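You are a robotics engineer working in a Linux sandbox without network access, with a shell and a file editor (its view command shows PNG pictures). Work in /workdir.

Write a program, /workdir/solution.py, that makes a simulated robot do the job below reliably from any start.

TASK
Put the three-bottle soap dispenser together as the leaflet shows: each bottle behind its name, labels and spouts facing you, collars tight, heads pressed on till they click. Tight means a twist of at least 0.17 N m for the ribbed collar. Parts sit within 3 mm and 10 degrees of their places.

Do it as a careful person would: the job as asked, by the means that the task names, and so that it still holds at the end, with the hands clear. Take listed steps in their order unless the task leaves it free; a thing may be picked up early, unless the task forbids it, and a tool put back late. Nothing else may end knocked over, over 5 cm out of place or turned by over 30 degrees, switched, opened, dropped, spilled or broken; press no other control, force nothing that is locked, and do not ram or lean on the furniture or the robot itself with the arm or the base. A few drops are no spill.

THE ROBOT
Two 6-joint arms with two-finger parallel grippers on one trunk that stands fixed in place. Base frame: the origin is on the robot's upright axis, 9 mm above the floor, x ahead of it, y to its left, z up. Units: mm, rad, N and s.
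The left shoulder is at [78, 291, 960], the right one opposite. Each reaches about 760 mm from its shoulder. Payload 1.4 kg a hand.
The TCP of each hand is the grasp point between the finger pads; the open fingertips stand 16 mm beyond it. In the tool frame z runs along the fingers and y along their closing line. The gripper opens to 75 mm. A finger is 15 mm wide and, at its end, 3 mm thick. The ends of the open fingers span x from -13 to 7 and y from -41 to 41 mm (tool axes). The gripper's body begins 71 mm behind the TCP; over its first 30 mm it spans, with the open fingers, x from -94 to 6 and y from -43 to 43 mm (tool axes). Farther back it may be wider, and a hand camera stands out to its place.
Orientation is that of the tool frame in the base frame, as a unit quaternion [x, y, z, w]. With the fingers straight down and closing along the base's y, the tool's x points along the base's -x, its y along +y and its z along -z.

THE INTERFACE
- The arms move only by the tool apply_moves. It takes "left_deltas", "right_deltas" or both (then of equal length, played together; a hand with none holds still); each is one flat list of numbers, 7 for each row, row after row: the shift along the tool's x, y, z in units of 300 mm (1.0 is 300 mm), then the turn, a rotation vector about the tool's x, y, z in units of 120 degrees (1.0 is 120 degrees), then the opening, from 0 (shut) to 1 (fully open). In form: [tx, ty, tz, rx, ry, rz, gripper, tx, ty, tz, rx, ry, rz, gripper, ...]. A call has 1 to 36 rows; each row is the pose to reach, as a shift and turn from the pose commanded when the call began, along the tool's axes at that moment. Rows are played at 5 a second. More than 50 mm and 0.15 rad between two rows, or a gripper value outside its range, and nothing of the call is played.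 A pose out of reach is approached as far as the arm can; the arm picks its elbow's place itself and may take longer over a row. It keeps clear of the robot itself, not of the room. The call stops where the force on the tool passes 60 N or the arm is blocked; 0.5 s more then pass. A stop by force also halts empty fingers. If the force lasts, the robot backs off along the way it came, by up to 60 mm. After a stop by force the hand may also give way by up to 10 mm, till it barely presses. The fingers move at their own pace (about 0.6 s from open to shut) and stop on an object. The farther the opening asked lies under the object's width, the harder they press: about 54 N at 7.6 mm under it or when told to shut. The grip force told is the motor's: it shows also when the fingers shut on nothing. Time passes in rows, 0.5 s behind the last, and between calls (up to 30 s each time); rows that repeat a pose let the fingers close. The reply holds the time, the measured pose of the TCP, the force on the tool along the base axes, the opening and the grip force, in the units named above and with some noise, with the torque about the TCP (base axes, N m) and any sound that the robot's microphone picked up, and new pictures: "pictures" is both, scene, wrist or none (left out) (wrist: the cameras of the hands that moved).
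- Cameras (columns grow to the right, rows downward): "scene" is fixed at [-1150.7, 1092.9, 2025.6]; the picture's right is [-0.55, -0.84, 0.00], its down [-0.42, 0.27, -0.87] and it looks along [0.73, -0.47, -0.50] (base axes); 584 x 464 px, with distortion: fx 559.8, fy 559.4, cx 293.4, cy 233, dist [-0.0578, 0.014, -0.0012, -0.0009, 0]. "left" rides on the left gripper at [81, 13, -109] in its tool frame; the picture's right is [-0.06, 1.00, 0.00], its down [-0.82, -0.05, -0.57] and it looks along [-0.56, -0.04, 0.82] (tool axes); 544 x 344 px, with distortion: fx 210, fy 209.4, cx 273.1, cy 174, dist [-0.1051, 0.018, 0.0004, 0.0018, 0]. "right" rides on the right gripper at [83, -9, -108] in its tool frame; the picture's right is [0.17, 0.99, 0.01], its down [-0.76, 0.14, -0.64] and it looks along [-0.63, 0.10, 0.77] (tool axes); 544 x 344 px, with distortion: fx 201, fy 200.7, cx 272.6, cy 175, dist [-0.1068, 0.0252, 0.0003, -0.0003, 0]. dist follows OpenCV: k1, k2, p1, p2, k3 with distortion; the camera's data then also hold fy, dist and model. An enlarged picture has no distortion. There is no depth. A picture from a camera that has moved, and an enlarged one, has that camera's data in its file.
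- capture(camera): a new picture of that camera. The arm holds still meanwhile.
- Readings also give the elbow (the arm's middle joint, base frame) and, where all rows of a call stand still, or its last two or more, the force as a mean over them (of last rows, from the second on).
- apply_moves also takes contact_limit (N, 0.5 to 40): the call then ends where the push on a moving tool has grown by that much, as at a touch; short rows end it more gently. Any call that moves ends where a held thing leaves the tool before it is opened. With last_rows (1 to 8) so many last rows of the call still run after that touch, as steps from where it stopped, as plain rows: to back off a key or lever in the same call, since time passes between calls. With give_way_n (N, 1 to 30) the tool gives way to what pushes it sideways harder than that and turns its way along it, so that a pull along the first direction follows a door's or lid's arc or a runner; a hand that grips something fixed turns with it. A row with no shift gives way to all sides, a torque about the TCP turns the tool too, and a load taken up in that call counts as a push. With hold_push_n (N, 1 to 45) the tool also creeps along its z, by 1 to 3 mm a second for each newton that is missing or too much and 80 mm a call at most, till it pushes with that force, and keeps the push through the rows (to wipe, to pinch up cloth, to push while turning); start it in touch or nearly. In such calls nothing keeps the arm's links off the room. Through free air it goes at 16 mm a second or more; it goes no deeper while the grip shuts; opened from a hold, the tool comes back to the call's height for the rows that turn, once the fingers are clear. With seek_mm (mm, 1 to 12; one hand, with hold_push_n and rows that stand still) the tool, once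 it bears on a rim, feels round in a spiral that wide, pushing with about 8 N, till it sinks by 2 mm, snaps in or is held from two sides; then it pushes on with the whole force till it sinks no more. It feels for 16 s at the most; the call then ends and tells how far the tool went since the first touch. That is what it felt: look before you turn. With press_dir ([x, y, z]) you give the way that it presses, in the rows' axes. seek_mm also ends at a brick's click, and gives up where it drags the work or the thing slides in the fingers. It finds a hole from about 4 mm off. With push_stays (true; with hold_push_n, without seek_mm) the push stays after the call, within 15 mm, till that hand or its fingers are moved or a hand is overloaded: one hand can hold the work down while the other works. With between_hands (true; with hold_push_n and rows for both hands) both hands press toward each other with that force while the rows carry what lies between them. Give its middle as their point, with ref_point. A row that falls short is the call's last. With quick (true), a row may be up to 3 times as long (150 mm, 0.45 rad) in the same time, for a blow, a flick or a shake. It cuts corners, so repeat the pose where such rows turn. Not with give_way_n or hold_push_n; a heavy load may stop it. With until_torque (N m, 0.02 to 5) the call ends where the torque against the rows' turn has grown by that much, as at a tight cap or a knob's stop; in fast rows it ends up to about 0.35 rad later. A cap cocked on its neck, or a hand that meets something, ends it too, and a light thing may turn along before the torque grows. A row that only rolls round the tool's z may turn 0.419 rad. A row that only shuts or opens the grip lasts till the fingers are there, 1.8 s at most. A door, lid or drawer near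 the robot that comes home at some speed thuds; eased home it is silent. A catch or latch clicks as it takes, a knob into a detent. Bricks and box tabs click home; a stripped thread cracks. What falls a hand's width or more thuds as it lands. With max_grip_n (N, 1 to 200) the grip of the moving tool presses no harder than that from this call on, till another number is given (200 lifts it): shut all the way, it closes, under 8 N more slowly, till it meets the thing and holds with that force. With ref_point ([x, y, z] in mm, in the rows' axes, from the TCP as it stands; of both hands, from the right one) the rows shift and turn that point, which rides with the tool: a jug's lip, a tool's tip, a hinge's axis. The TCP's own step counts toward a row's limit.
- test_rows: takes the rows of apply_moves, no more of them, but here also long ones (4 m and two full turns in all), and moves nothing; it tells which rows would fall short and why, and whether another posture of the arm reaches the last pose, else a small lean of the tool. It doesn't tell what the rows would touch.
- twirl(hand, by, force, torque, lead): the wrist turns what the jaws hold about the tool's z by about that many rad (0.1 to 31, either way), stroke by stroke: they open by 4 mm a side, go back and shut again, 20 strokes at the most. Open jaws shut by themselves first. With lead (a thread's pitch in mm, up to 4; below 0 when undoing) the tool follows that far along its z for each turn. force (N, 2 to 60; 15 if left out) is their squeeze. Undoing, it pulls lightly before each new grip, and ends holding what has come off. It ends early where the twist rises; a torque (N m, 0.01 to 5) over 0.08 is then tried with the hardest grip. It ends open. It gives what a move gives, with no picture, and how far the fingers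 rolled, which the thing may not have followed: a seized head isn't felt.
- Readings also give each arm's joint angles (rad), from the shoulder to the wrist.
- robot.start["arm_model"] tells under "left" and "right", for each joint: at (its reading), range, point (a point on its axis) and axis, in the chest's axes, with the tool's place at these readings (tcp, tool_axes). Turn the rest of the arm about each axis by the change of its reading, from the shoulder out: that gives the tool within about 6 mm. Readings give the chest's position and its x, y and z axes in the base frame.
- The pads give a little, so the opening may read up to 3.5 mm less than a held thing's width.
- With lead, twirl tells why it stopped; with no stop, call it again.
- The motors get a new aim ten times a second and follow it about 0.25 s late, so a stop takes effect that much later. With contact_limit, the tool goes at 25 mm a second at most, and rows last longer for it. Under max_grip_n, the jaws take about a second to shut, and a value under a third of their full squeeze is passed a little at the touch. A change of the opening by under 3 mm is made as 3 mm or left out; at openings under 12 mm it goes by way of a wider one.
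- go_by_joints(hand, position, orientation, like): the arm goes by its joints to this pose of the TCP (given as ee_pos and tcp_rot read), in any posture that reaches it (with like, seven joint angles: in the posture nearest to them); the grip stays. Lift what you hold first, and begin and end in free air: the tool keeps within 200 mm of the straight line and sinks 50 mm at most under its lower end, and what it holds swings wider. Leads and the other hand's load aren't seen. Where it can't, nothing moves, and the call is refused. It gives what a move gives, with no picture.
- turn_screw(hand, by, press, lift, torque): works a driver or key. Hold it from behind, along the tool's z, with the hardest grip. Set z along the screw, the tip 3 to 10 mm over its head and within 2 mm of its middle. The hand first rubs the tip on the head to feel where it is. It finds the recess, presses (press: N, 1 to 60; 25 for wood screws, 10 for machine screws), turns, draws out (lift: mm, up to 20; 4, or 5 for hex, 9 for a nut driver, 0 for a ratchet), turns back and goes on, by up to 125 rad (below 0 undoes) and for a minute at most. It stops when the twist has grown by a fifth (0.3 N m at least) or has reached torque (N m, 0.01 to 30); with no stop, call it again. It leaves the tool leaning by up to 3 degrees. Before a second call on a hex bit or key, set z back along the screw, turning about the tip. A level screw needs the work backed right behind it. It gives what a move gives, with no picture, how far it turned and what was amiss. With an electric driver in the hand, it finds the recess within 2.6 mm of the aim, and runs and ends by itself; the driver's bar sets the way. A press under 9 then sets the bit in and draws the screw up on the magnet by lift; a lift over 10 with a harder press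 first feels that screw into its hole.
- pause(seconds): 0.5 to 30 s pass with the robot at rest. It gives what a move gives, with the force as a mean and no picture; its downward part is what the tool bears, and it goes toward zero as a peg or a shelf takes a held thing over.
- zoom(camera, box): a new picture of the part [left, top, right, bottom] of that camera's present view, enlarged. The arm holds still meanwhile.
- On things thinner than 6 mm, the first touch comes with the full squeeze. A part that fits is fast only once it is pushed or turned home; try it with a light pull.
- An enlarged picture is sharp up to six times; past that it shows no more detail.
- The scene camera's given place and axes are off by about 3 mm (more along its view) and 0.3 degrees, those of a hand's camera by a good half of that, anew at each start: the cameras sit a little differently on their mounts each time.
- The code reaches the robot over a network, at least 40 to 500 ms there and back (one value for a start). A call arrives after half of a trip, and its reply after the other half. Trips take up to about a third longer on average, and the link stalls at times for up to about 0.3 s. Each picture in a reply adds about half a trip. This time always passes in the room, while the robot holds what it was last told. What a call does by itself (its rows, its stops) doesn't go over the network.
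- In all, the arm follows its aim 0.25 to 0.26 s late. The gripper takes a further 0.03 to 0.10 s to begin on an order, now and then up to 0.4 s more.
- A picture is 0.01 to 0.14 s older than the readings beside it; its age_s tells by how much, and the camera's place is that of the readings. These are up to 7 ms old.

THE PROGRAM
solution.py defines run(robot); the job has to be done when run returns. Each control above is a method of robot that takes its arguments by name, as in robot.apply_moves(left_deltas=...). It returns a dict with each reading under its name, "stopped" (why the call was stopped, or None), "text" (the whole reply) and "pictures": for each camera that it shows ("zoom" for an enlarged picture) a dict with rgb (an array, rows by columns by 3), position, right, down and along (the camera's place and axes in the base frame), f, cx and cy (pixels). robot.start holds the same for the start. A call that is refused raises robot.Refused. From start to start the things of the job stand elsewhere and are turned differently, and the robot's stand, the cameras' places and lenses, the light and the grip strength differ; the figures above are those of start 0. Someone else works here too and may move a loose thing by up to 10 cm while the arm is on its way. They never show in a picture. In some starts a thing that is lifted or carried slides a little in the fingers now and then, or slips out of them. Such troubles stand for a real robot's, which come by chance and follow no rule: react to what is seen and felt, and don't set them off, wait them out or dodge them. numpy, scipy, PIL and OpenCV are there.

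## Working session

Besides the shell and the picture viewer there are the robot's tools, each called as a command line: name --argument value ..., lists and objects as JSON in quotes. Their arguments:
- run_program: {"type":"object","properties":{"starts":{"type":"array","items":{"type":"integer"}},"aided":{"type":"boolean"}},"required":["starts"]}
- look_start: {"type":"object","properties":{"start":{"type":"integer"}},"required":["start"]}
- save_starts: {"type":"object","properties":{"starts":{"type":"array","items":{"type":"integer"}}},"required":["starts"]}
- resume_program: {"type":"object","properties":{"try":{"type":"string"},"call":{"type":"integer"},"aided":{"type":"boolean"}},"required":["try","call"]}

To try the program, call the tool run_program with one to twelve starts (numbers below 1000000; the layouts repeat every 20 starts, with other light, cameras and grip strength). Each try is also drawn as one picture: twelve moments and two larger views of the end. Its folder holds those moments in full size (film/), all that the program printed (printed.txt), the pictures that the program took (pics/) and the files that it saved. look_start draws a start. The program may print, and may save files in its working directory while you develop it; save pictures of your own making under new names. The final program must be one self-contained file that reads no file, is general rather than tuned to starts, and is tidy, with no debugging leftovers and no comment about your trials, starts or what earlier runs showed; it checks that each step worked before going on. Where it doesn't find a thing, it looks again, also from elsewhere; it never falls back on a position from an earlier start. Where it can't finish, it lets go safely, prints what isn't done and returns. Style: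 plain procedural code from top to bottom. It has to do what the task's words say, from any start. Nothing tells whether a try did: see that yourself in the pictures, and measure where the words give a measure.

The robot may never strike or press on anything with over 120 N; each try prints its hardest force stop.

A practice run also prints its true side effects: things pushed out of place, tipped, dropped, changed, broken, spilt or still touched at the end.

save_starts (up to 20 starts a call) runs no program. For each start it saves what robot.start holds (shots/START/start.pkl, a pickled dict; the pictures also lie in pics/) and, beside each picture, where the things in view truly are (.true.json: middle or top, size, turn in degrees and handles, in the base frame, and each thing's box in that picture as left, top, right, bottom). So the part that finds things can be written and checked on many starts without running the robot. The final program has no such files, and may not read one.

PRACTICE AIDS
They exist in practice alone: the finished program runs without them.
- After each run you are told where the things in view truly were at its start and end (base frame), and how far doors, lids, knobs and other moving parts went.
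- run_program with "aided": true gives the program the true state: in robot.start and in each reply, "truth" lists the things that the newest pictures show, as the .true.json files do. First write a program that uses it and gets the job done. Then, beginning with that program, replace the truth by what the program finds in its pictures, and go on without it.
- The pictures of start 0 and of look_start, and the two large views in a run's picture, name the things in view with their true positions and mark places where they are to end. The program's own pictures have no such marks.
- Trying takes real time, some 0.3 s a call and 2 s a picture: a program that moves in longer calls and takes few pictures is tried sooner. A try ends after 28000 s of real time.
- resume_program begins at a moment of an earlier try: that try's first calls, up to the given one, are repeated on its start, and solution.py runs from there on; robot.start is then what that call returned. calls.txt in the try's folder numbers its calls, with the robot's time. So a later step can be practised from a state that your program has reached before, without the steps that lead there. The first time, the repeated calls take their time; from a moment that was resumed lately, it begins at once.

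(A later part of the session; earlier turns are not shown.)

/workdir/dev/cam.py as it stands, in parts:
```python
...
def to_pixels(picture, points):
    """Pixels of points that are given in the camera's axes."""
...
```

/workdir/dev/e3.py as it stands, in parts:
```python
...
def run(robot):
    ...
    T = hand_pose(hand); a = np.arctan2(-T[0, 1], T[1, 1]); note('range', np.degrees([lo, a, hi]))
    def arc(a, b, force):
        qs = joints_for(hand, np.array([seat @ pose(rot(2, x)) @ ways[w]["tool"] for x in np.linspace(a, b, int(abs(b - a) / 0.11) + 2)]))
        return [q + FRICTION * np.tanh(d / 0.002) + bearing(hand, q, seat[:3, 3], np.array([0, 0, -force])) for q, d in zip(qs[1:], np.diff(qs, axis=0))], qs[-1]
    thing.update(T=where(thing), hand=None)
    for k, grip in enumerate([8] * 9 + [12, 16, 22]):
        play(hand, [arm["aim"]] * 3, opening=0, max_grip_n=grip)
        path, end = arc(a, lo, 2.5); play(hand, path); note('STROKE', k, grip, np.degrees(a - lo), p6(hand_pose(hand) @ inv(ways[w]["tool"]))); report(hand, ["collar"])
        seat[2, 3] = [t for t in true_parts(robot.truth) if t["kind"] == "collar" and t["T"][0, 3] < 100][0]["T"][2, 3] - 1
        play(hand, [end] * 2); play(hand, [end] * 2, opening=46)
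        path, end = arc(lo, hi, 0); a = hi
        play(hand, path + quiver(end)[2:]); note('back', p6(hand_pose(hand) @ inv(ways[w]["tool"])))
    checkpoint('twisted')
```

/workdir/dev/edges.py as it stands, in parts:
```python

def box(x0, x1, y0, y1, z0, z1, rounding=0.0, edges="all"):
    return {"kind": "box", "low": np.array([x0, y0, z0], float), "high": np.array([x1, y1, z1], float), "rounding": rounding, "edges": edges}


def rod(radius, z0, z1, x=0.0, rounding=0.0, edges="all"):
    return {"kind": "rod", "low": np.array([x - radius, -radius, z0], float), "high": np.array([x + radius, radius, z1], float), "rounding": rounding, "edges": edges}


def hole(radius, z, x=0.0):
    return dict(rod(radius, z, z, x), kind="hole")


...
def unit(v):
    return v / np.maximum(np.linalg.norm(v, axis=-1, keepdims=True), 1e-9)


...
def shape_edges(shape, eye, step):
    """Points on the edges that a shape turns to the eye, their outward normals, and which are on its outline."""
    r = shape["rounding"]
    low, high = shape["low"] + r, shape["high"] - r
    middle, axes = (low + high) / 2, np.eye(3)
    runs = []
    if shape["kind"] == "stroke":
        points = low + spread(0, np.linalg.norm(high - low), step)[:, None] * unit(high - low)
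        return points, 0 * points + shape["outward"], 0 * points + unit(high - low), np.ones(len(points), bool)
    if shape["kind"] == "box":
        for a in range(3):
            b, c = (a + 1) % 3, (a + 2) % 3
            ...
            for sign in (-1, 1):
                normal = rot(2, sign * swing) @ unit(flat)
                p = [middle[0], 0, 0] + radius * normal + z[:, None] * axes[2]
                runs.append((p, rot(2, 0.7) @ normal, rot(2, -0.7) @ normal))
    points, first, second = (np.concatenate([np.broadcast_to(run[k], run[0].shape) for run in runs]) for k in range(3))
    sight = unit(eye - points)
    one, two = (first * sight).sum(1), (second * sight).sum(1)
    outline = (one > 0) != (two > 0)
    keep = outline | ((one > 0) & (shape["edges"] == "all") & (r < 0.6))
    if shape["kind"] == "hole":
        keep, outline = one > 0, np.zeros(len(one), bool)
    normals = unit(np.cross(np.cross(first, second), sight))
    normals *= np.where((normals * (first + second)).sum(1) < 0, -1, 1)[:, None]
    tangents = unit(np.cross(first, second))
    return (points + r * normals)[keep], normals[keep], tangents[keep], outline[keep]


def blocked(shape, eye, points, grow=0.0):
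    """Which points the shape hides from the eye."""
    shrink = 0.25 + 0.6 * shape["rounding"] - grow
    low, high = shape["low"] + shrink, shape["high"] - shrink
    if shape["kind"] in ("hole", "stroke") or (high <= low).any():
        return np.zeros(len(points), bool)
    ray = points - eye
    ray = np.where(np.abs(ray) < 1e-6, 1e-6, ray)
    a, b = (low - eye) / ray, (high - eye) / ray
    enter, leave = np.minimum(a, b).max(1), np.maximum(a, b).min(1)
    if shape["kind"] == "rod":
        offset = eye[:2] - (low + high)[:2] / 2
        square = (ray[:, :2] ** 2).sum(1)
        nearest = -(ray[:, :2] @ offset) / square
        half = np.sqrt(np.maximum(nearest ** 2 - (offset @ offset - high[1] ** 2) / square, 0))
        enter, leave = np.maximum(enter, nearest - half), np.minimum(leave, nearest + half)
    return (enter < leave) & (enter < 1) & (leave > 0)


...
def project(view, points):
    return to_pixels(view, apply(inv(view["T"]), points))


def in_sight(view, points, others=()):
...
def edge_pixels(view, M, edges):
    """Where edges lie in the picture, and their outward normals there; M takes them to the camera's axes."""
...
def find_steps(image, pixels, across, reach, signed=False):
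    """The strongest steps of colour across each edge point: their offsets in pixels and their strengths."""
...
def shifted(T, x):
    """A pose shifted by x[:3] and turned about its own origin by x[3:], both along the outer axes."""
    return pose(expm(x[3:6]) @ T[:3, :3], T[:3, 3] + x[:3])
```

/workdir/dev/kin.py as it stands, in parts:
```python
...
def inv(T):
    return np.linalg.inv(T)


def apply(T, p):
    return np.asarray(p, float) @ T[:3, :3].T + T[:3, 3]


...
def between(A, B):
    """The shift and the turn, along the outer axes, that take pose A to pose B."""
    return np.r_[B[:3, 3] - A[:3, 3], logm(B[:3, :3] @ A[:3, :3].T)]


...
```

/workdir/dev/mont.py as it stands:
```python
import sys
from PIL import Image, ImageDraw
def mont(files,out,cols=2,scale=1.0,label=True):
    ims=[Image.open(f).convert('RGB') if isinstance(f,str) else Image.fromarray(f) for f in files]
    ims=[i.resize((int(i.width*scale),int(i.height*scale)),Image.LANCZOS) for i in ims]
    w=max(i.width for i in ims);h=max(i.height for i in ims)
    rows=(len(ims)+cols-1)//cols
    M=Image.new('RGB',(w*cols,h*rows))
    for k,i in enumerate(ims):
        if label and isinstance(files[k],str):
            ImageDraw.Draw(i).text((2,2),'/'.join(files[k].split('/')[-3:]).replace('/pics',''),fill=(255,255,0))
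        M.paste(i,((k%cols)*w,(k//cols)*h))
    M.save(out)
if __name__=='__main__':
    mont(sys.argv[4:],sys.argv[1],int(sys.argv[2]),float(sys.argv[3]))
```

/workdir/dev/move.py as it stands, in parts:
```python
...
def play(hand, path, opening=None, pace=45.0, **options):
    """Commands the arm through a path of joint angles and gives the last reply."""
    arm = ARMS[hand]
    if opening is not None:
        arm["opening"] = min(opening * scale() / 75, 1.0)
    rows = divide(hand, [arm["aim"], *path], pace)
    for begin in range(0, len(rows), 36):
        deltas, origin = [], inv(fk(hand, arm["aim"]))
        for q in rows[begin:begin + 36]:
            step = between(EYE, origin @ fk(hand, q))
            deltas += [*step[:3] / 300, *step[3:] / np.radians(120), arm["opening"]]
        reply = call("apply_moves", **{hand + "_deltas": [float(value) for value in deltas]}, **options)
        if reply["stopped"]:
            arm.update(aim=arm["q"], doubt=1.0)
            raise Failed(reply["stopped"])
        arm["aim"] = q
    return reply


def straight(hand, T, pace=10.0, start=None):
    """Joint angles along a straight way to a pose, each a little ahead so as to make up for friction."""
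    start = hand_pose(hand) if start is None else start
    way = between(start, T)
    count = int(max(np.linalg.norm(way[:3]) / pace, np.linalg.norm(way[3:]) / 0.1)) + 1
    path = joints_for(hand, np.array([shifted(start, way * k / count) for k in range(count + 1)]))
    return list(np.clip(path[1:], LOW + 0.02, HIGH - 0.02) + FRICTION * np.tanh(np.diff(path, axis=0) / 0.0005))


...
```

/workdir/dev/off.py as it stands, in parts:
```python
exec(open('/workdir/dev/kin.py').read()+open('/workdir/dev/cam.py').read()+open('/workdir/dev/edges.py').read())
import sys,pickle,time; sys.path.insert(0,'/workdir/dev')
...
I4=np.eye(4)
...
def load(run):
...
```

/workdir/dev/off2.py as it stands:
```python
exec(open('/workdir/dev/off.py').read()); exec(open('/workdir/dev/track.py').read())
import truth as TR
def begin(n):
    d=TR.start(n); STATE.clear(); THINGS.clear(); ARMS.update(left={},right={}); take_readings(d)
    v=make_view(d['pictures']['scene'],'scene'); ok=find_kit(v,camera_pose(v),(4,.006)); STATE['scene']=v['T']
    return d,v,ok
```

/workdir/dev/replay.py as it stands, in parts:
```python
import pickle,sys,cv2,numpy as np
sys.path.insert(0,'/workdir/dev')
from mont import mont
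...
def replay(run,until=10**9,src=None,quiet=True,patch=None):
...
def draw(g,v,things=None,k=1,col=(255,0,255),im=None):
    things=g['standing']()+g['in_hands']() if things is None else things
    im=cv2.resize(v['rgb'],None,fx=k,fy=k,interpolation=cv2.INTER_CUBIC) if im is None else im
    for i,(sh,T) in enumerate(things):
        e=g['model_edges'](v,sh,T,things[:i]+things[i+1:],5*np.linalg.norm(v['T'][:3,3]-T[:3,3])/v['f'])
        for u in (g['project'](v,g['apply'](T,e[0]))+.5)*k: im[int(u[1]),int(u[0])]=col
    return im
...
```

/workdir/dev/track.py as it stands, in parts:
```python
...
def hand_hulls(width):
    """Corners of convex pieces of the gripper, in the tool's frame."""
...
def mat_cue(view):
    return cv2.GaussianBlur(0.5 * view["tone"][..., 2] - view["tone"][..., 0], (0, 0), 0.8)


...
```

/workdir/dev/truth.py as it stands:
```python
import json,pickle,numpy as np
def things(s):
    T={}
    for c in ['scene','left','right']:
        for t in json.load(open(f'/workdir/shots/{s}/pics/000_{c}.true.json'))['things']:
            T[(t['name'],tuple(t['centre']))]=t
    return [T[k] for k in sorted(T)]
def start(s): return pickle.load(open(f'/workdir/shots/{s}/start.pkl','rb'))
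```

```bash
cd /workdir; d=$(ls -d runs/011*); echo $d; cut -c1-170 $d/notes.txt
```

```text
runs/011_start0
[0 0s] PLAN ribbed collar left 1.6785742843363276 0.4999999999999998 True [ -68.    0.  124.   -0.   -0. -100.]
[4 451s] refine True [-0.93  0.15  0.   -0.   -0.   -0.  ] [[38, 48], [161, 207]]
[4 451s] miss [  4.33  -0.27 -42.92  -0.24  -1.04  -0.05]
[7 456s] refine True [-0.66  0.02 -0.   -0.    0.    0.  ] [[37, 56], [169, 231]]
[7 456s] miss [ 1.53 -1.42 -0.09 -0.37 -0.09  0.13]
[9 463s] closed 33.00043569199021 53.7 [-0.68 -0.7   0.39  0.23 -0.09 -0.06]
[15 470s]    own [ -66.82   -1.82  178.73    0.32   -0.21 -100.05] [[33, 36], [124, 158]]
[15 470s]    far [ -66.55   -2.33  177.98    0.38   -0.24 -100.08] [[11, 28], [44, 83]]
[15 470s]    both [ -66.78   -1.52  178.56    0.3    -0.07 -100.04] [[33, 36], [120, 158], [12, 28], [13, 83]]
[15 470s]    was [ -66.21   -1.08  178.45    0.17   -0.3  -100.07] True True
[15 470s]    true ribbed collar [ -66.46   -1.34  179.53 -100.  ] 0
[15 470s] CHECKPOINT over stem
[16 477s] hover [ -68.04    0.34  171.36    0.08   -0.17 -100.06]
[17 479s] down 30 [-68.51  -0.16 153.08  -0.09  -0.16 -99.92] [-4.5  0.5  1.9]
[18 484s] wiggle [ -69.77   -4.86  144.93   -1.23   -1.04 -100.12] [-1.5  0.5 -1.5]
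[19 485s] down 20 [-68.26   0.69 145.58   0.05  -0.01 -99.81] [ 4.  -0.9  0. ]
[20 490s] wiggle [ -68.53   -4.54  136.76   -1.14   -1.05 -100.07] [ 2.3 -0.2 -0.9]
[21 491s] down 10 [-68.35   0.69 135.6   -0.07   0.16 -99.93] [ 4.4 -1.8  1.2]
[22 496s] wiggle [-68.34  -0.02 135.05   0.07  -0.11 -99.95] [-2.5  0.3  0.6]
[23 497s] down 0 [ -67.47    0.99  134.47    0.34    0.18 -100.02] [2.7 0.1 8.8]
[24 502s] wiggle [-67.53   0.39 135.01   0.16   0.06 -99.91] [-1.2  0.2  1.4]
[28 502s]    own [-68.14   0.56 135.41  -0.47  -0.33 -99.84] [[24, 28], [104, 121]]
[28 502s]    far [-68.13   0.02 135.13  -0.01  -0.19 -99.84] [[5, 23], [36, 68]]
[28 502s]    both [-68.2    0.3  135.52  -0.59  -0.35 -99.84] [[23, 28], [105, 121], [3, 23], [36, 69]]
[28 502s]    was [-67.9    0.86 135.27   0.24   0.16 -99.84] True True
[28 502s]    true ribbed collar [ -67.65    0.75  136.69 -100.  ] 0
[28 502s] CHECKPOINT on neck
[28 502s] [0.76 0.55 0.41 0.3  0.25 0.21 0.19 0.17 0.16 0.17 0.19 0.22 0.27 0.34 0.47 0.64 0.91 1.42  inf  inf  inf  inf  inf  inf  inf  inf  inf  inf  inf  inf  inf  inf
[28 502s] range [-10.   80.2 170. ]
[30 511s] STROKE 0 8 90.19596870870008 [-68.68  -1.52 132.66  -0.37   0.47 -10.51]
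[30 511s] ft [-8.9, -0.3, -0.2] [-0.05, -0.04, 0.07] 31.4 8.4 dq [ 1.56 23.   -3.18  6.9  -5.   -0.55]
[31 511s]    true ribbed collar [-68.78   1.76 135.61 169.  ] 0
[31 511s]     [([484.0, 185.0, 808.0], -94.0), ([480.0, 121.0, 799.0], -93.0)]
[34 523s] back [-68.77   0.53 134.01  -0.1    0.03 170.12]
[36 532s] STROKE 1 8 180.0 [-69.03   0.02 131.63  -0.34   0.48 -10.34]
[36 532s] ft [1.7, -2.0, 2.3] [0.03, 0.0, 0.05] 31.5 6.0 dq [ 1.15 17.95  4.61  5.22 -6.73  2.89]
[37 532s]    true ribbed collar [-67.71   1.82 134.54 -11.  ] 1
[37 532s]     [([484.0, 184.0, 809.0], -95.0), ([480.0, 121.0, 799.0], -93.0)]
[40 543s] back [-68.44   0.26 131.84  -0.04   0.22 170.06]
[42 552s] STROKE 2 8 180.0 [-68.85  -1.47 128.71  -0.37   0.49 -10.27]
[42 552s] ft [-7.2, 0.2, 0.3] [0.0, -0.05, 0.05] 31.4 10.1 dq [ 1.9  22.24 -9.6  15.54 -6.77  5.25]
[43 552s]    true ribbed collar [-67.71   1.82 132.4  168.  ] 0
[43 552s]     [([483.0, 184.0, 809.0], -95.0), ([480.0, 121.0, 799.0], -93.0)]
[46 564s] back [-68.79  -0.59 129.77  -0.21   0.4  170.04]
[48 573s] STROKE 3 8 180.0 [-68.1   -0.83 126.46  -0.29   0.57 -10.43]
[48 573s] ft [-5.0, -0.4, 0.5] [0.01, -0.08, 0.06] 31.5 6.4 dq [ 4.03 20.22 -6.26 15.3  -5.22  4.45]
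[49 573s]    true ribbed collar [-67.71   1.82 131.33 -12.  ] 1
[49 573s]     [([483.0, 184.0, 809.0], -95.0), ([480.0, 121.0, 799.0], -93.0)]
[52 585s] back [-68.77  -1.24 129.78  -0.24   0.66 169.93]
[54 594s] STROKE 4 8 180.0 [-68.69  -0.94 127.    -0.24   0.49 -10.07]
[54 594s] ft [-2.3, 0.3, -0.2] [-0.05, 0.01, 0.08] 31.4 9.9 dq [ 2.13 24.86 -8.22 15.77 -6.85  9.35]
[55 594s]    true ribbed collar [-67.65   0.75 129.18 168.  ] 0
[55 594s]     [([483.0, 184.0, 809.0], -95.0), ([480.0, 121.0, 799.0], -93.0)]
[58 606s] back [-69.18   0.22 127.07  -0.09   0.08 169.93]
[60 615s] STROKE 5 8 180.0 [-67.49  -1.66 124.3   -0.57   0.28 -10.36]
[60 615s] ft [-7.5, 1.2, -0.3] [-0.04, -0.02, 0.04] 31.5 7.3 dq [  3.32  18.67  -0.81   6.69 -10.4    4.77]
[61 615s]    true ribbed collar [-67.71   1.82 128.11 -12.  ] 0
[61 615s]     [([483.0, 184.0, 809.0], -95.0), ([480.0, 121.0, 799.0], -93.0)]
[64 626s] back [-68.27  -0.63 125.18  -0.28   0.55 169.98]
[66 636s] STROKE 6 8 180.0 [-67.65  -0.49 122.63  -0.62   0.48 -10.54]
[66 636s] ft [3.0, -0.5, 1.0] [-0.1, 0.01, -0.01] 31.4 10.4 dq [ 4.18 11.98  8.85  1.85 -6.94  2.49]
[67 636s]    true ribbed collar [-67.71   1.82 127.04 167.  ] 1
[67 636s]     [([484.0, 184.0, 809.0], -95.0), ([479.0, 121.0, 799.0], -93.0)]
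[70 647s] back [-68.     0.31 125.89  -0.19   0.45 169.87]
[72 657s] STROKE 7 8 180.0 [-72.99  -1.34 120.47  -0.8    1.34  -9.5 ]
[72 657s] ft [-12.0, 0.0, 0.6] [0.04, -0.11, 0.2] 31.6 10.0 dq [-0.86 18.98 -4.55 12.    7.42 17.93]
[73 657s]    true ribbed collar [-67.65   0.75 125.97  81.  ] 0
[73 657s]     [([483.0, 184.0, 809.0], -95.0), ([479.0, 121.0, 799.0], -93.0)]
[76 669s] back [-68.46  -1.3  122.5   -0.18   0.64 170.05]
[78 678s] STROKE 8 8 180.0 [-77.85  -0.38 118.92  -0.58   2.12  -9.77]
[78 678s] ft [-5.4, 1.9, 1.5] [0.05, -0.07, 0.07] 30.0 5.4 dq [-5.57 18.97 -4.04 10.56 21.55  8.02]
[79 678s]    true ribbed collar [-66.58   0.8  125.97  82.  ] 1
[79 678s]     [([483.0, 183.0, 809.0], -95.0), ([479.0, 121.0, 799.0], -93.0)]
[82 690s] back [-67.95   0.24 124.09  -0.22   0.15 170.04]
[84 699s] STROKE 9 12 180.0 [-77.99  -0.36 120.75  -0.62   2.    -9.52]
[84 699s] ft [-8.5, 1.7, -0.5] [-0.03, -0.04, 0.08] 30.0 6.1 dq [-6.82 20.83 -0.61  6.13 19.31 11.42]
[85 699s]    true ribbed collar [-66.58   0.8  125.97  82.  ] 1
[85 699s]     [([483.0, 184.0, 809.0], -95.0), ([479.0, 121.0, 799.0], -93.0)]
[88 711s] back [-67.86  -0.26 123.87  -0.22   0.13 170.05]
[90 720s] STROKE 10 16 180.0 [-77.31   0.61 121.74  -0.52   2.01  -9.33]
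[90 720s] ft [3.6, 1.4, 2.7] [0.12, 0.02, 0.07] 30.0 15.0 dq [-5.51 20.74  3.46  6.18 19.36 16.47]
[91 720s]    true ribbed collar [-67.65   0.75 125.97  81.  ] 0
[91 720s]     [([483.0, 184.0, 809.0], -95.0), ([479.0, 121.0, 799.0], -93.0)]
[94 732s] back [-67.72   0.12 124.14  -0.24   0.16 169.95]
[96 741s] STROKE 11 22 180.0 [-75.71  -0.84 122.02  -0.7    1.64  -8.13]
[96 741s] ft [-7.2, 1.4, 0.2] [0.0, -0.02, 0.35] 30.9 22.2 dq [ -4.7   29.89 -11.93  20.79  12.19  40.64]
[97 741s]    true ribbed collar [-67.65   0.75 125.97  81.  ] 0
[97 741s]     [([483.0, 184.0, 809.0], -96.0), ([479.0, 121.0, 799.0], -93.0)]
[100 752s] back [-68.91  -0.55 122.92  -0.27   0.51 170.07]
[100 752s] CHECKPOINT twisted
```

```bash
cd /workdir; rm -f tmp/a.png tmp/b.png; python3 dev/replay.py 010_start0 7 26 31 33 49 51 82 93 95; mv tmp/a.png tmp/b.png;  python3 dev/replay.py 011_start0 7 13 15 26 28 97
```

```text
(no output)
```

View /workdir/tmp/b.png

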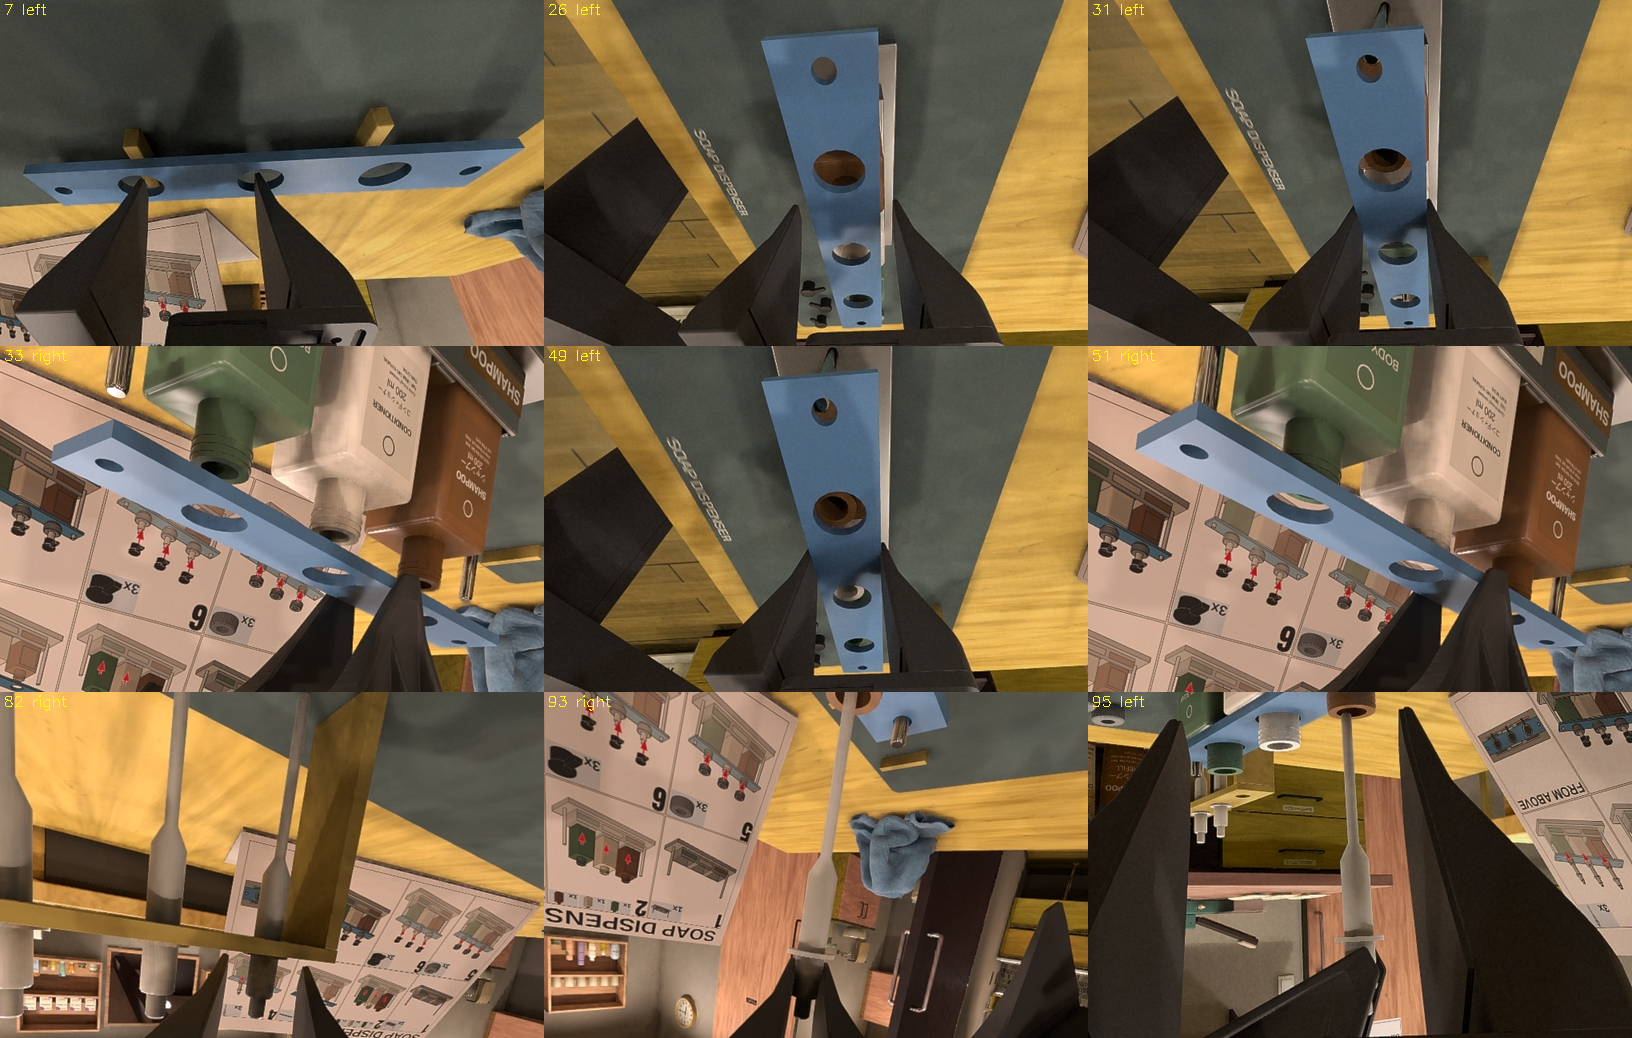

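View /workdir/tmp/a.png

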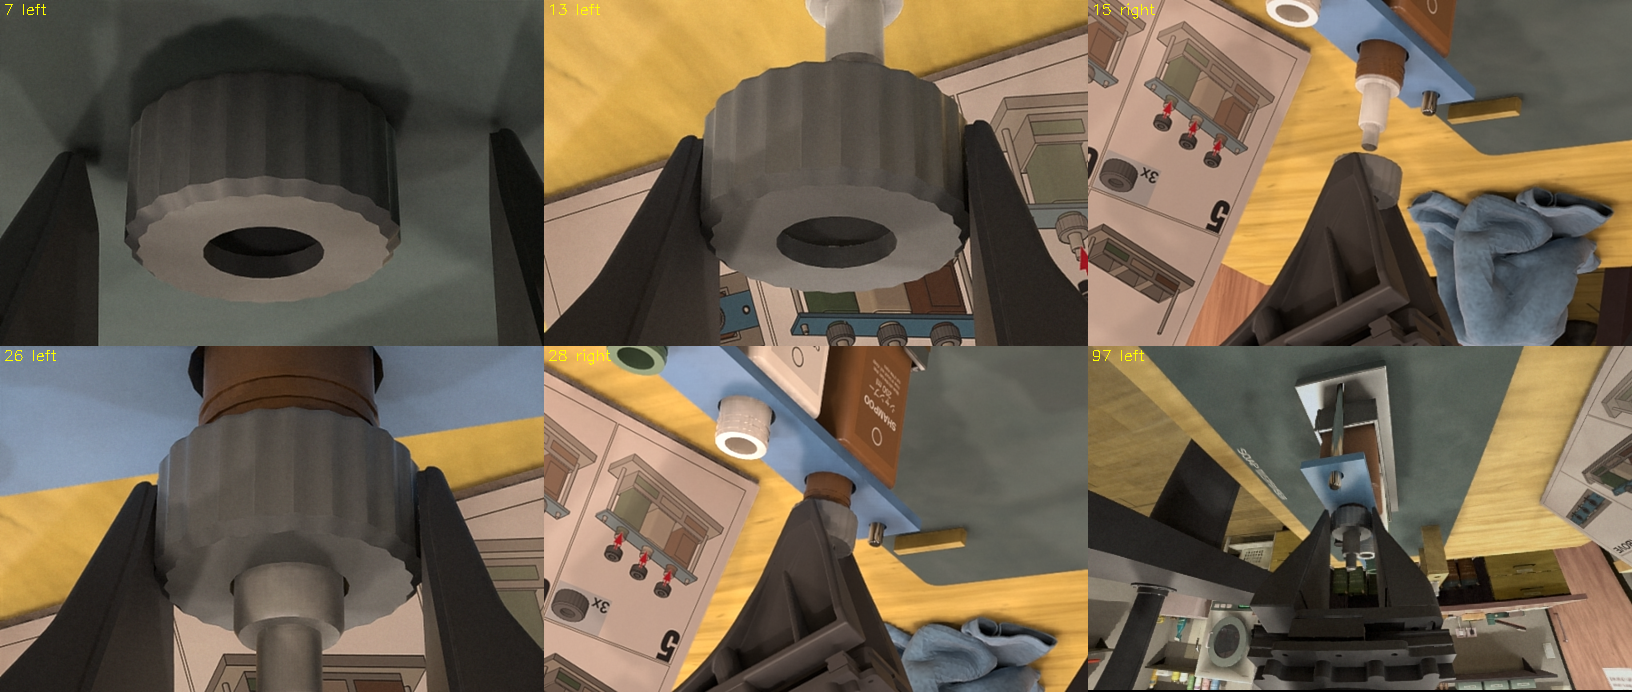

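```bash
cd /workdir; cat > dev/collect.py <<'E'
import sys,copy; sys.path.insert(0,'/workdir/dev')
from replay import *
for run in sys.argv[1:]:
    out=[]
    def patch(g):
        old=g['look']
        def look(hand,*a,**k):
            v=old(hand,*a,**k)
            r=g['STATE']['robot']
            moves=sum(1 for e in r.L[:r.n+1] if e[0]=='apply_moves')
            out.append(dict(run=run,n=r.n,moves=moves,hand=hand,views=[{k:x for k,x in u.items() if k!='tone'} for u in v],placed=g['ARMS'][hand].get('placed'),
               things=[dict(kind=t['kind'],T=g['where'](t).copy(),hand=t.get('hand')) for t in g['THINGS']],tools={h:g['hand_pose'](h) for h in g['ARMS']},widths={h:g['ARMS'][h]['width'] for h in g['ARMS']},scale=g['scale'](),q=g['ARMS'][hand]['q'],truth=g['true_parts'](r.truth) if r.truth else None))
            return v
        g['look']=look
    replay(run,patch=patch); pickle.dump(out,open(f'/workdir/tmp/looks_{run}.pkl','wb')); print(run,len(out))
E
python3 dev/collect.py 009_start0 009_start8 011_start0 & python3 dev/collect.py 009_start17 010_start0; wait
python3 - <<'E'
import sys,numpy as np; sys.path.insert(0,'/workdir/dev')
import truth as TR
from collections import defaultdict
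D=defaultdict(list)
for n in range(20):
    T=TR.things(n); b=[t for t in T if t['name']=='dispenser kit board']; h=[t for t in T if t['name']=='dispenser holder']
    if not b or not h: continue
    s=b[0]['size'][0]/880; z=np.mean([t['foot_top_z'][0] for t in T if any(k in t['name'] for k in('square','ribbed','pump head'))])
    for t in T: D[t['name'].split()[-1]].append([x/s for x in t['size']]+[(x-z)/s for x in t['foot_top_z']])
for k,v in D.items():
    if len(v)>8: print(k,np.round(np.mean(v,0),2),np.round(np.std(v,0),2))
E
```

```text
009_start17 27
010_start0 24
009_start0 23
009_start8 27
011_start0 6
holder [250.01  84.91 130.16   0.   130.1 ] [0.34 0.34 0.32 0.   0.39]
board [880.   329.95 118.    -7.95 110.1 ] [0.   0.3  0.28 0.43 0.4 ]
plate [250.01  40.12   6.23  12.05  18.04] [0.34 0.26 0.14 0.5  0.34]
head [26.05 47.09 21.04  0.   21.1 ] [0.29 0.34 0.25 0.   0.43]
stem [ 22.08  22.08 137.71   4.98 142.79] [0.26 0.26 0.35 0.46 0.48]
collar [34.07 34.07 16.02  0.   16.03] [0.22 0.22 0.26 0.   0.4 ]
bottle [ 49.98  49.98 121.98   0.   122.04] [0.35 0.35 0.31 0.   0.41]
```

```bash
cd /workdir; cat > dev/ba2.py <<'E'
exec(open('/workdir/dev/off2.py').read())
import glob, scipy.sparse as sp, scipy.sparse.linalg as spl
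P=dict(matx=440,maty=165,matz=0,bx=124.8,by=42.3,b0=-2,b1=13,wx=97.5,wy=29.5,pk=25.9,rim=47,pr=3.85,pz=129.7,tx=29.1,ty=29.7,t0=22,t1=38,
 rx0=225,rx1=375,ry0=90,ry1=130,rz0=104,rz1=110,rw=7.7,
 bw=25,bz0=-.4,bz1=100.6,br=4.5,nr=11.5,nz=122,nh=7,
 px=125,py=20,pt=6,ph=12.9,pq=4.25,
 s0=2.5,sz0=66,s1=6.5,sz1=74,s2=11,sz2=107,s3=6.7,sz3=127,s4=3.9,sz4=137.5,
 cr=16.5,cz=16,ch=7,crr=.7,hr=13,hz0=15,hz1=21,hs=10.9,hw=4,hl=34,hz2=14.2,hz3=19.9,floor=13)
def model(P):
    g=type('G',(),P)
    return dict(mat=[box(-g.matx,g.matx,-g.maty,g.maty,-8,g.matz,edges='outline')],
    holder=[box(-g.bx,g.bx,-g.by,g.by,g.b0,g.b1),box(-g.wx,g.wx,-g.wy,-g.pk,g.b1,g.rim),box(-g.wx,g.wx,g.pk,g.wy,g.b1,g.rim)]+[box(a,b,-g.pk,g.pk,g.b1,g.rim) for a,b in((-g.wx,-68-g.pk),(-68+g.pk,-g.pk),(g.pk,68-g.pk),(68+g.pk,g.wx))]+[rod(g.pr,g.b1,g.pz,x) for x in(-114,114)]+[box(x-g.tx,x+g.tx,-g.ty,-g.ty+.1,g.t0,g.t1,edges='outline') for x in(-68,0,68)],
    rack=[box(g.rx0,g.rx1,g.ry0,g.ry1,g.rz0,g.rz1),box(g.rx0,g.rx0+g.rw,g.ry0,g.ry1,0,g.rz0),box(g.rx1-g.rw,g.rx1,g.ry0,g.ry1,0,g.rz0)],
    bottle=[box(-g.bw,g.bw,-g.bw,g.bw,g.bz0,g.bz1,g.br),rod(g.nr,100,g.nz),hole(g.nh,g.nz)],
    plate=[box(-g.px,g.px,-g.py,g.py,0,g.pt)]+[hole(g.ph,g.pt,x) for x in(-68,0,68)]+[hole(g.pq,g.pt,x) for x in(-114,114)],
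    stem=[rod(g.s0,0,g.sz0,edges='outline'),rod(g.s1,g.sz1,105,edges='outline'),rod(g.s2,105,g.sz2),rod(g.s3,g.sz2,g.sz3,rounding=.8),rod(g.s4,g.sz3,g.sz4,rounding=.8)],
    collar=[rod(g.cr,0,g.cz,rounding=g.crr),hole(g.ch,g.cz)],
    head=[rod(g.hr,g.hz0,g.hz1,rounding=1.6),rod(g.hs,0,g.hz0),box(-g.hw,g.hw,-g.hl,-8,g.hz2,g.hz3,1.6)])
FIX=['matz','sz0','sz1','matx','px']
K=[k for k in P if k not in FIX]; P0=dict(P)
LK=[l for f in sorted(glob.glob('/workdir/tmp/looks_*.pkl')) for l in pickle.load(open(f,'rb')) if l['placed']]
O={}
for l in LK:
    l['T']=l['views'][0]['T']; l['T0']=l['T'].copy(); l['keys']=[]
    oh='left' if l['hand']=='right' else 'right'
    for v in l['views']:
        for c in hand_hulls(l['widths'][oh]):
            p=apply(inv(l['T'])@l['tools'][oh],c/l['scale'])
            if p[:,2].min()>20: cv2.fillConvexPoly(v['mask'],cv2.convexHull(to_pixels(v,p).astype(np.int32)),1)
    for i,t in enumerate(l['things']):
        T=t['T']; ep=('h',l['moves']) if t['hand'] else tuple(np.round(T[:3,3]/15))+((l['moves'],) if abs(T[0,3])<100 and l['run'][:3]!='009' else ())
        key=(l['run'],i,ep); l['keys'].append(key); O[key]=dict(kind=t['kind'],T=T,T0=T,held=bool(t['hand']))
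    key=(l['run'].split('_')[1],'holder'); l['keys'].append(key); O[key]=dict(kind='holder',T=I4,T0=I4,held=False)
OK=list(O); N=6*len(LK); M=N+6*len(OK); oi={k:N+6*i for i,k in enumerate(OK)}
for reach in (2.5,1.5,1.0,.8):
    S=model(P); alt={k:model({**P,k:P[k]+1e-3}) for k in K}
    lh=lambda sh:(np.array([s['low'] for s in sh]),np.array([s['high'] for s in sh]),np.array([s['rounding'] for s in sh]))
    dep={n:[k for k in K if any((a!=b).any() for a,b in zip(lh(S[n]),lh(alt[k][n])))] for n in S}
    R=[];C=[];V=[];cols=[];nr=0;names=[]
    for li,l in enumerate(LK):
        th=[('mat',I4,None),('rack',I4,None)]+[(O[k]['kind'],O[k]['T'],k) for k in l['keys']]
        others=[(S[n],T) for n,T,k in th]
        for v in l['views']:
            v=dict(v,T=l['T'],tone=cv2.GaussianBlur(16*np.sqrt(v['rgb'].astype(np.float32)+10),(0,0),.6))
            for n,T,key in th:
                Mm=inv(v['T'])@T; eye=apply(inv(T),v['T'][:3,3]); st=5*np.linalg.norm(Mm[:3,3])/v['f']
                es=[shape_edges(sh,eye,st) for sh in S[n]]; si=np.concatenate([np.full(len(e[0]),k) for k,e in enumerate(es)]); e=[np.concatenate(c) for c in zip(*es)]
                ok=in_sight(v,apply(T,e[0]),others); e=[c[ok] for c in e]; si=si[ok]
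                if ok.sum()<3: continue
                u,nn=edge_pixels(v,Mm,e); lo,hi,rr=[a[si] for a in lh(S[n])]; rr=rr[:,None]; fr=np.clip((e[0]-rr*e[1]-lo-rr)/np.maximum(hi-lo-2*rr,1e-6),0,1)
                J=[];ix=list(range(6*li,6*li+6)); D=np.diag([1e-2]*3+[1e-4]*3)
                for d in D: J.append(((to_pixels(v,apply(inv(shifted(v['T'],d))@T,e[0]))-u)*nn).sum(1)/d.sum())
                if key:
                    ix+=range(oi[key],oi[key]+6)
                    for d in D: J.append(((project(v,apply(shifted(T,d),e[0]))-u)*nn).sum(1)/d.sum())
                for k in dep[n]:
                    l2,h2,r2=[a[si] for a in lh(alt[k][n])]; dr=r2[:,None]-rr
                    J.append(((project(v,apply(T,e[0]+(l2-lo+dr)*(1-fr)+(h2-hi-dr)*fr+dr*e[1]))-u)*nn).sum(1)/1e-3); ix.append(M+K.index(k))
                ppm=v['f']/np.linalg.norm(apply(Mm,e[0]),axis=1); rc=max(1.5,reach*np.median(ppm))
                pl,stg=find_steps(mat_cue(v) if n=='mat' else v['tone'],u,nn,np.ceil(rc),n=='mat')
                R.append(np.repeat(nr+np.arange(len(u)),len(ix))); C.append(np.tile(ix,len(u))); V.append(np.array(J).T.ravel()); nr+=len(u)
                cols.append((np.hypot(.45,.12*ppm),np.full(len(u),rc),pl,stg)); names+=[n]*len(u)
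    J=sp.csr_matrix((np.concatenate(V),(np.concatenate(R),np.concatenate(C))),shape=(nr,M+len(K))); bl,rc,pl,stg=[np.concatenate(c) for c in zip(*cols)]
    sig=np.r_[([3]*3+[.01]*3)*len(LK),np.zeros(M-N),[1.0]*len(K)]; mu=np.zeros(len(sig)); mu[M:]=[P0[k]-P[k] for k in K]; E=sp.lil_matrix(sp.eye(len(sig)))
    for li,l in enumerate(LK): mu[6*li:6*li+6]=between(l['T'],l['T0'])
    for k,o in O.items():
        i=oi[k]; rnd=1e-3 if o['kind'] in('stem','collar') else .05; T0=o['T0'].copy()
        sig[i:i+6]=[2,2,2,.03,.03,rnd] if o['held'] else [.5,.5,.01,1e-4,1e-4,.003] if o['kind']=='holder' else [2,2,.02,1e-4,1e-4,rnd] if T0[2,3]<14 else [1,1,1,.005,.005,rnd]
        if o['kind']=='bottle' and not o['held'] and T0[2,3]>10: T0[2,3]=P['floor']; E[i+2,M+K.index('floor')]=-1
        mu[i:i+6]=between(o['T'],T0)
    E=sp.diags(1/sig)@E.tocsr(); x=np.zeros(len(sig))
    for wd in (.6,.45,.3,.2,.15,.15):
        sc=np.hypot(bl,wd*rc); m=pl-(J@x)[:,None]; w=stg**2/(stg**2+9)*(.6+.4*stg/np.maximum(stg[:,:1],1e-6))/(1+(m/sc[:,None])**2/2)**2
        c=w.argmax(1); i=np.arange(len(c)); w=w[i,c]/(3*sc)**2
        A=(J.T@sp.diags(w)@J+E.T@E).toarray(); x=np.linalg.solve(A,J.T@(w*pl[i,c])+E.T@(mu/sig))
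    for li,l in enumerate(LK): l['T']=shifted(l['T'],x[6*li:6*li+6])
    for k,o in O.items(): o['T']=shifted(o['T'],x[oi[k]:oi[k]+6])
    for k,d in zip(K,x[M:]): P[k]+=d
    good=(abs(m[i,c])<2*bl)&(stg[i,c]>1.5); names=np.array(names); print({n:round(float(good[names==n].mean()),2) for n in S},flush=True)
sd=np.sqrt(np.diag(np.linalg.inv(A))[M:]); print(' '.join(f'{k}={P[k]:.2f}({s:.2f})' for k,s in zip(K,sd)))
for k,o in O.items():
    if o['kind']=='holder' or (not o['held'] and o['T'][2,3]>20): print(k[0],o['kind'],between(I4,o['T'])[:3])
pickle.dump((P,O,[l['T'] for l in LK]),open('/workdir/tmp/ba2.pkl','wb'))
S=model(P); ims=[]
for l in LK:
    if (l['run'],l['n']) in [('009_start0',26),('009_start8',28),('009_start17',28),('010_start0',51)]:
        ims.append(draw(dict(l['views'][-1],T=l['T']),[(S['mat'],I4),(S['rack'],I4)]+[(S[O[k]['kind']],O[k]['T']) for k in l['keys']],k=1.6))
mont(ims,'/workdir/tmp/a.png',2)
E
rm -f tmp/a.png; time python3 dev/ba2.py
```

```text
{'mat': 0.89, 'holder': 0.74, 'rack': 0.76, 'bottle': 0.82, 'plate': 0.85, 'stem': 0.56, 'collar': 0.79, 'head': 0.76}
{'mat': 0.9, 'holder': 0.74, 'rack': 0.77, 'bottle': 0.83, 'plate': 0.86, 'stem': 0.61, 'collar': 0.82, 'head': 0.69}
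{'mat': 0.9, 'holder': 0.74, 'rack': 0.77, 'bottle': 0.83, 'plate': 0.86, 'stem': 0.62, 'collar': 0.83, 'head': 0.68}
{'mat': 0.9, 'holder': 0.74, 'rack': 0.77, 'bottle': 0.83, 'plate': 0.86, 'stem': 0.62, 'collar': 0.83, 'head': 0.69}
maty=164.51(0.05) bx=124.05(0.05) by=41.99(0.03) b0=-2.00(1.00) b1=14.06(0.06) wx=97.20(0.03) wy=29.31(0.02) pk=25.95(0.01) rim=47.64(0.05) pr=3.89(0.02) pz=129.62(0.08) tx=28.98(0.04) ty=29.97(0.03) t0=22.97(0.07) t1=38.90(0.06) rx0=225.48(0.13) rx1=375.04(0.21) ry0=90.22(0.11) ry1=129.89(0.14) rz0=104.18(0.08) rz1=110.09(0.07) rw=7.29(0.10) bw=25.14(0.03) bz0=-2.69(0.10) bz1=102.11(0.06) br=6.45(0.13) nr=11.47(0.02) nz=122.02(0.04) nh=7.24(0.02) py=20.04(0.02) pt=5.95(0.03) ph=12.82(0.03) pq=4.46(0.04) s0=2.47(0.04) s1=6.58(0.05) s2=10.87(0.07) sz2=107.24(0.07) s3=6.80(0.05) sz3=127.32(0.09) s4=3.94(0.06) sz4=138.12(0.10) cr=16.36(0.07) cz=16.02(0.11) ch=6.44(0.07) crr=0.90(0.20) hr=12.48(0.11) hz0=18.77(0.14) hz1=21.00(1.00) hs=10.82(0.10) hw=4.04(0.27) hl=33.92(0.34) hz2=14.25(0.32) hz3=19.67(0.33) floor=14.26(0.06)
start0 holder [-0.18  0.06 -0.  ]
start17 holder [-0.34  0.36 -0.  ]
start8 holder [-0.17  0.18  0.  ]
010_start0 plate [-34.13   1.16 136.11]
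010_start0 plate [-33.79   1.12 136.13]
010_start0 plate [  0.19  -0.48 113.89]
010_start0 plate [ -0.05   0.15 113.69]
010_start0 plate [  0.05   0.02 113.48]
010_start0 plate [  0.41  -0.02 114.25]
010_start0 plate [  0.28   0.07 114.19]
010_start0 stem [-67.97   0.2   30.69]
010_start0 plate [ -0.14   0.02 113.78]
011_start0 stem [-68.   0.  30.]
011_start0 plate [  0.32  -0.03 113.08]
011_start0 stem [-68.   0.  30.]
011_start0 plate [  0.   0. 113.]
011_start0 stem [-68.64   0.46  30.54]
011_start0 plate [  0.23  -0.32 114.1 ]
011_start0 stem [-68.24   0.29  30.39]
011_start0 plate [  0.04  -0.21 114.19]
real	1m14.710s
user	1m7.570s
sys	0m0.759s
```

View /workdir/tmp/a.png

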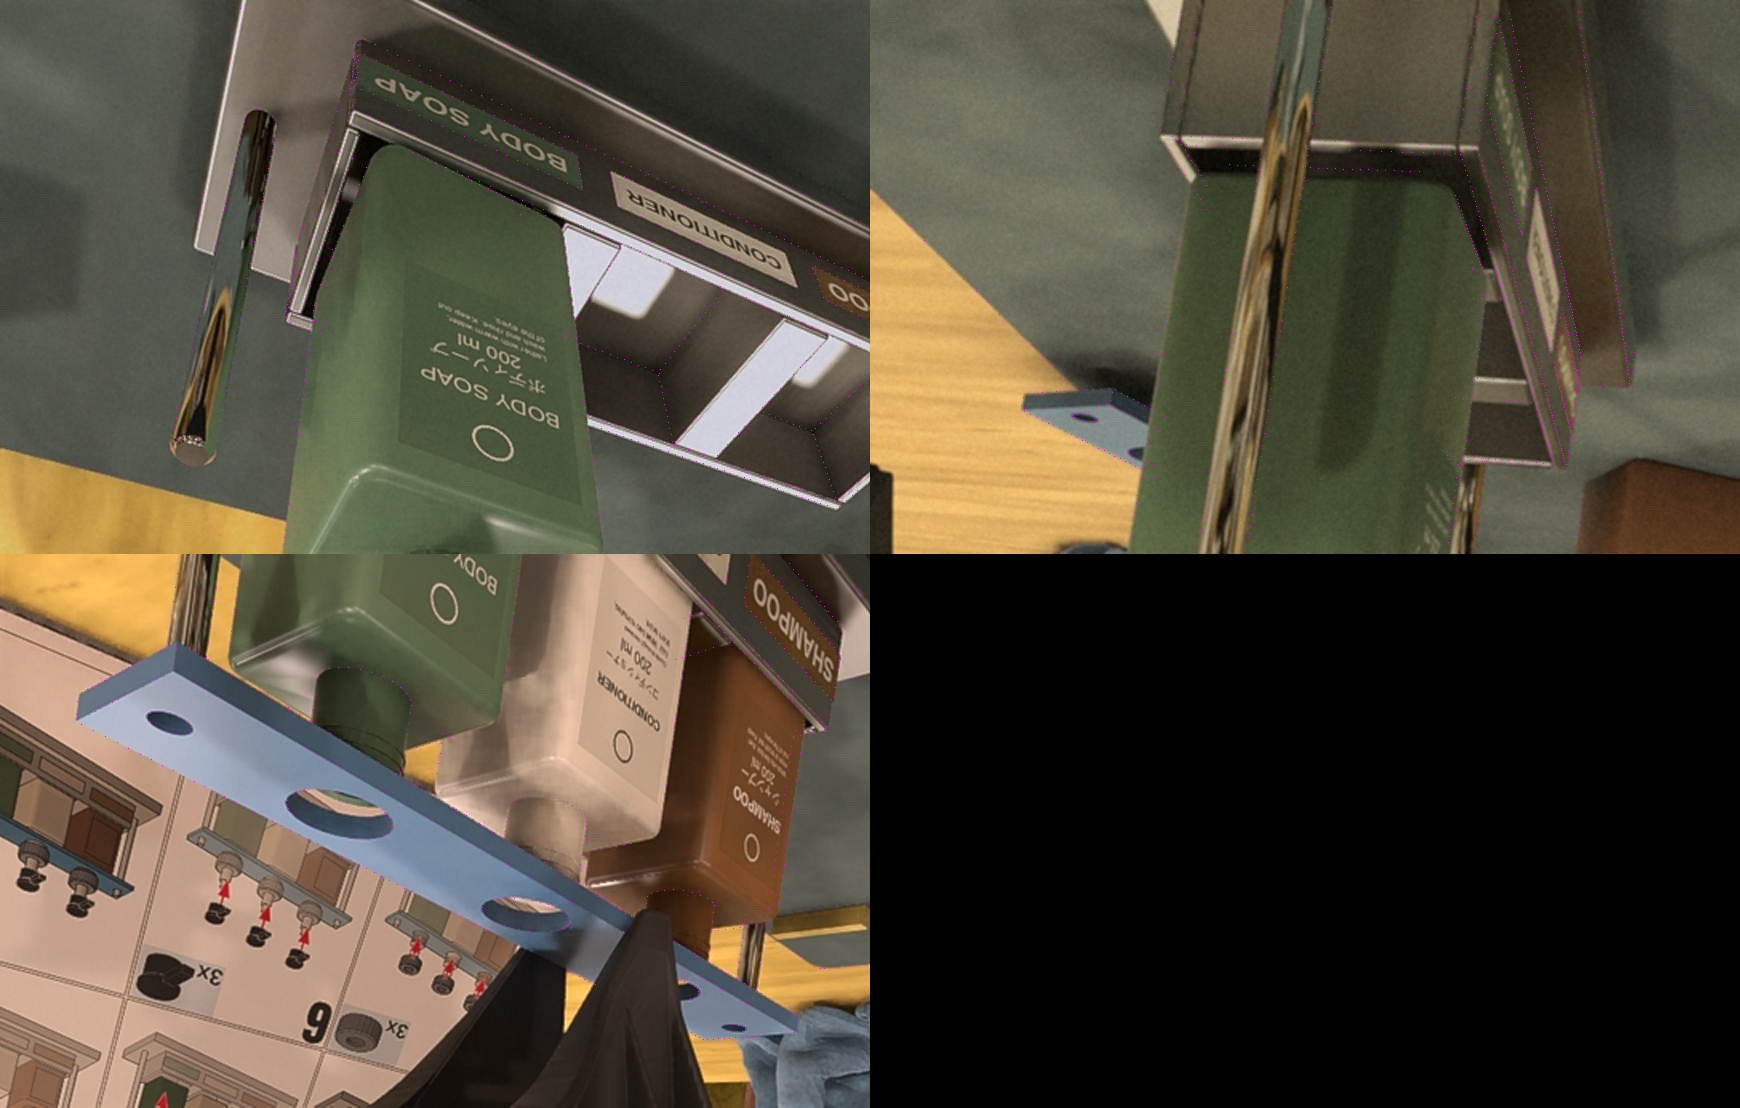

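```bash
cd /workdir; python3 - <<'E'
s=open('dev/edges.py').read()
s=s.replace('''    r = shape["rounding"]
''','''    r = shape["rounding"] * np.ones(3)
''').replace("(r < 0.6))","(r[0] < 0.6))").replace("(points + r * normals)[keep]","(points + r * unit(r * normals))[keep]")
s=s.replace('''def blocked(shape, eye, points, grow=0.0):''','''def blocked(shape, eye, points):''').replace('''0.25 + 0.6 * shape["rounding"] - grow''','''0.25 + 0.6 * np.asarray(shape["rounding"])''')
open('dev/edges.py','w').write(s)
s=open('dev/ba2.py').read()
s=s.replace("bw=25,bz0=-.4,bz1=100.6,br=4.5","bw=25,bz0=0,bz1=100,br=6.5,bq=1.5").replace("g.bz1,g.br)","g.bz1,(g.br,g.br,g.bq))").replace("np.array([s['rounding'] for s in sh])","np.array([s['rounding']*np.ones(3) for s in sh])").replace("rr=rr[:,None]; ","").replace("dr=r2[:,None]-rr","dr=r2-rr")
s=s.replace("(e[0]-rr*e[1]-lo-rr)","(e[0]-rr*unit(rr*e[1])-lo-rr)").replace("+dr*e[1])","+r2*unit(r2*e[1])-rr*unit(rr*e[1]))")
s=s.replace("b0=-2,b1=13","b0=0,b1=14").replace("rim=47,","rim=47.8,").replace("t0=22,t1=38","t0=23,t1=39").replace("floor=13","floor=14").replace("pq=4.25","pq=4.5").replace("sz4=137.5","sz4=138")
open('dev/ba2.py','w').write(s)
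E
python3 dev/ba2.py | head -9
```

```text
{'mat': 0.89, 'holder': 0.73, 'rack': 0.76, 'bottle': 0.84, 'plate': 0.85, 'stem': 0.56, 'collar': 0.79, 'head': 0.76}
{'mat': 0.9, 'holder': 0.74, 'rack': 0.77, 'bottle': 0.85, 'plate': 0.87, 'stem': 0.61, 'collar': 0.82, 'head': 0.69}
{'mat': 0.9, 'holder': 0.74, 'rack': 0.77, 'bottle': 0.85, 'plate': 0.87, 'stem': 0.62, 'collar': 0.83, 'head': 0.68}
{'mat': 0.9, 'holder': 0.74, 'rack': 0.77, 'bottle': 0.85, 'plate': 0.87, 'stem': 0.62, 'collar': 0.83, 'head': 0.69}
maty=164.50(0.05) bx=124.09(0.05) by=41.97(0.03) b0=0.17(0.10) b1=14.09(0.06) wx=97.21(0.03) wy=29.29(0.02) pk=25.94(0.01) rim=47.70(0.05) pr=3.90(0.02) pz=129.66(0.08) tx=28.98(0.04) ty=29.96(0.03) t0=23.04(0.06) t1=38.97(0.06) rx0=225.47(0.13) rx1=375.00(0.21) ry0=90.15(0.11) ry1=129.83(0.14) rz0=104.21(0.08) rz1=110.12(0.08) rw=7.28(0.10) bw=24.97(0.03) bz0=-0.35(0.09) bz1=100.54(0.07) br=5.78(0.11) bq=2.10(0.14) nr=11.47(0.02) nz=122.03(0.04) nh=7.23(0.02) py=20.05(0.02) pt=5.95(0.03) ph=12.82(0.03) pq=4.46(0.04) s0=2.47(0.04) s1=6.58(0.05) s2=10.86(0.07) sz2=107.27(0.07) s3=6.80(0.05) sz3=127.35(0.09) s4=3.94(0.06) sz4=138.15(0.10) cr=16.36(0.07) cz=16.08(0.11) ch=6.44(0.07) crr=0.96(0.20) hr=12.49(0.11) hz0=18.83(0.14) hz1=21.00(1.00) hs=10.82(0.10) hw=4.04(0.28) hl=33.95(0.34) hz2=14.30(0.32) hz3=19.71(0.33) floor=14.30(0.06)
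start0 holder [-0.12  0.07 -0.  ]
start17 holder [-0.3   0.34  0.  ]
start8 holder [-0.08  0.19  0.  ]
010_start0 plate [-34.04   1.15 136.11]
```

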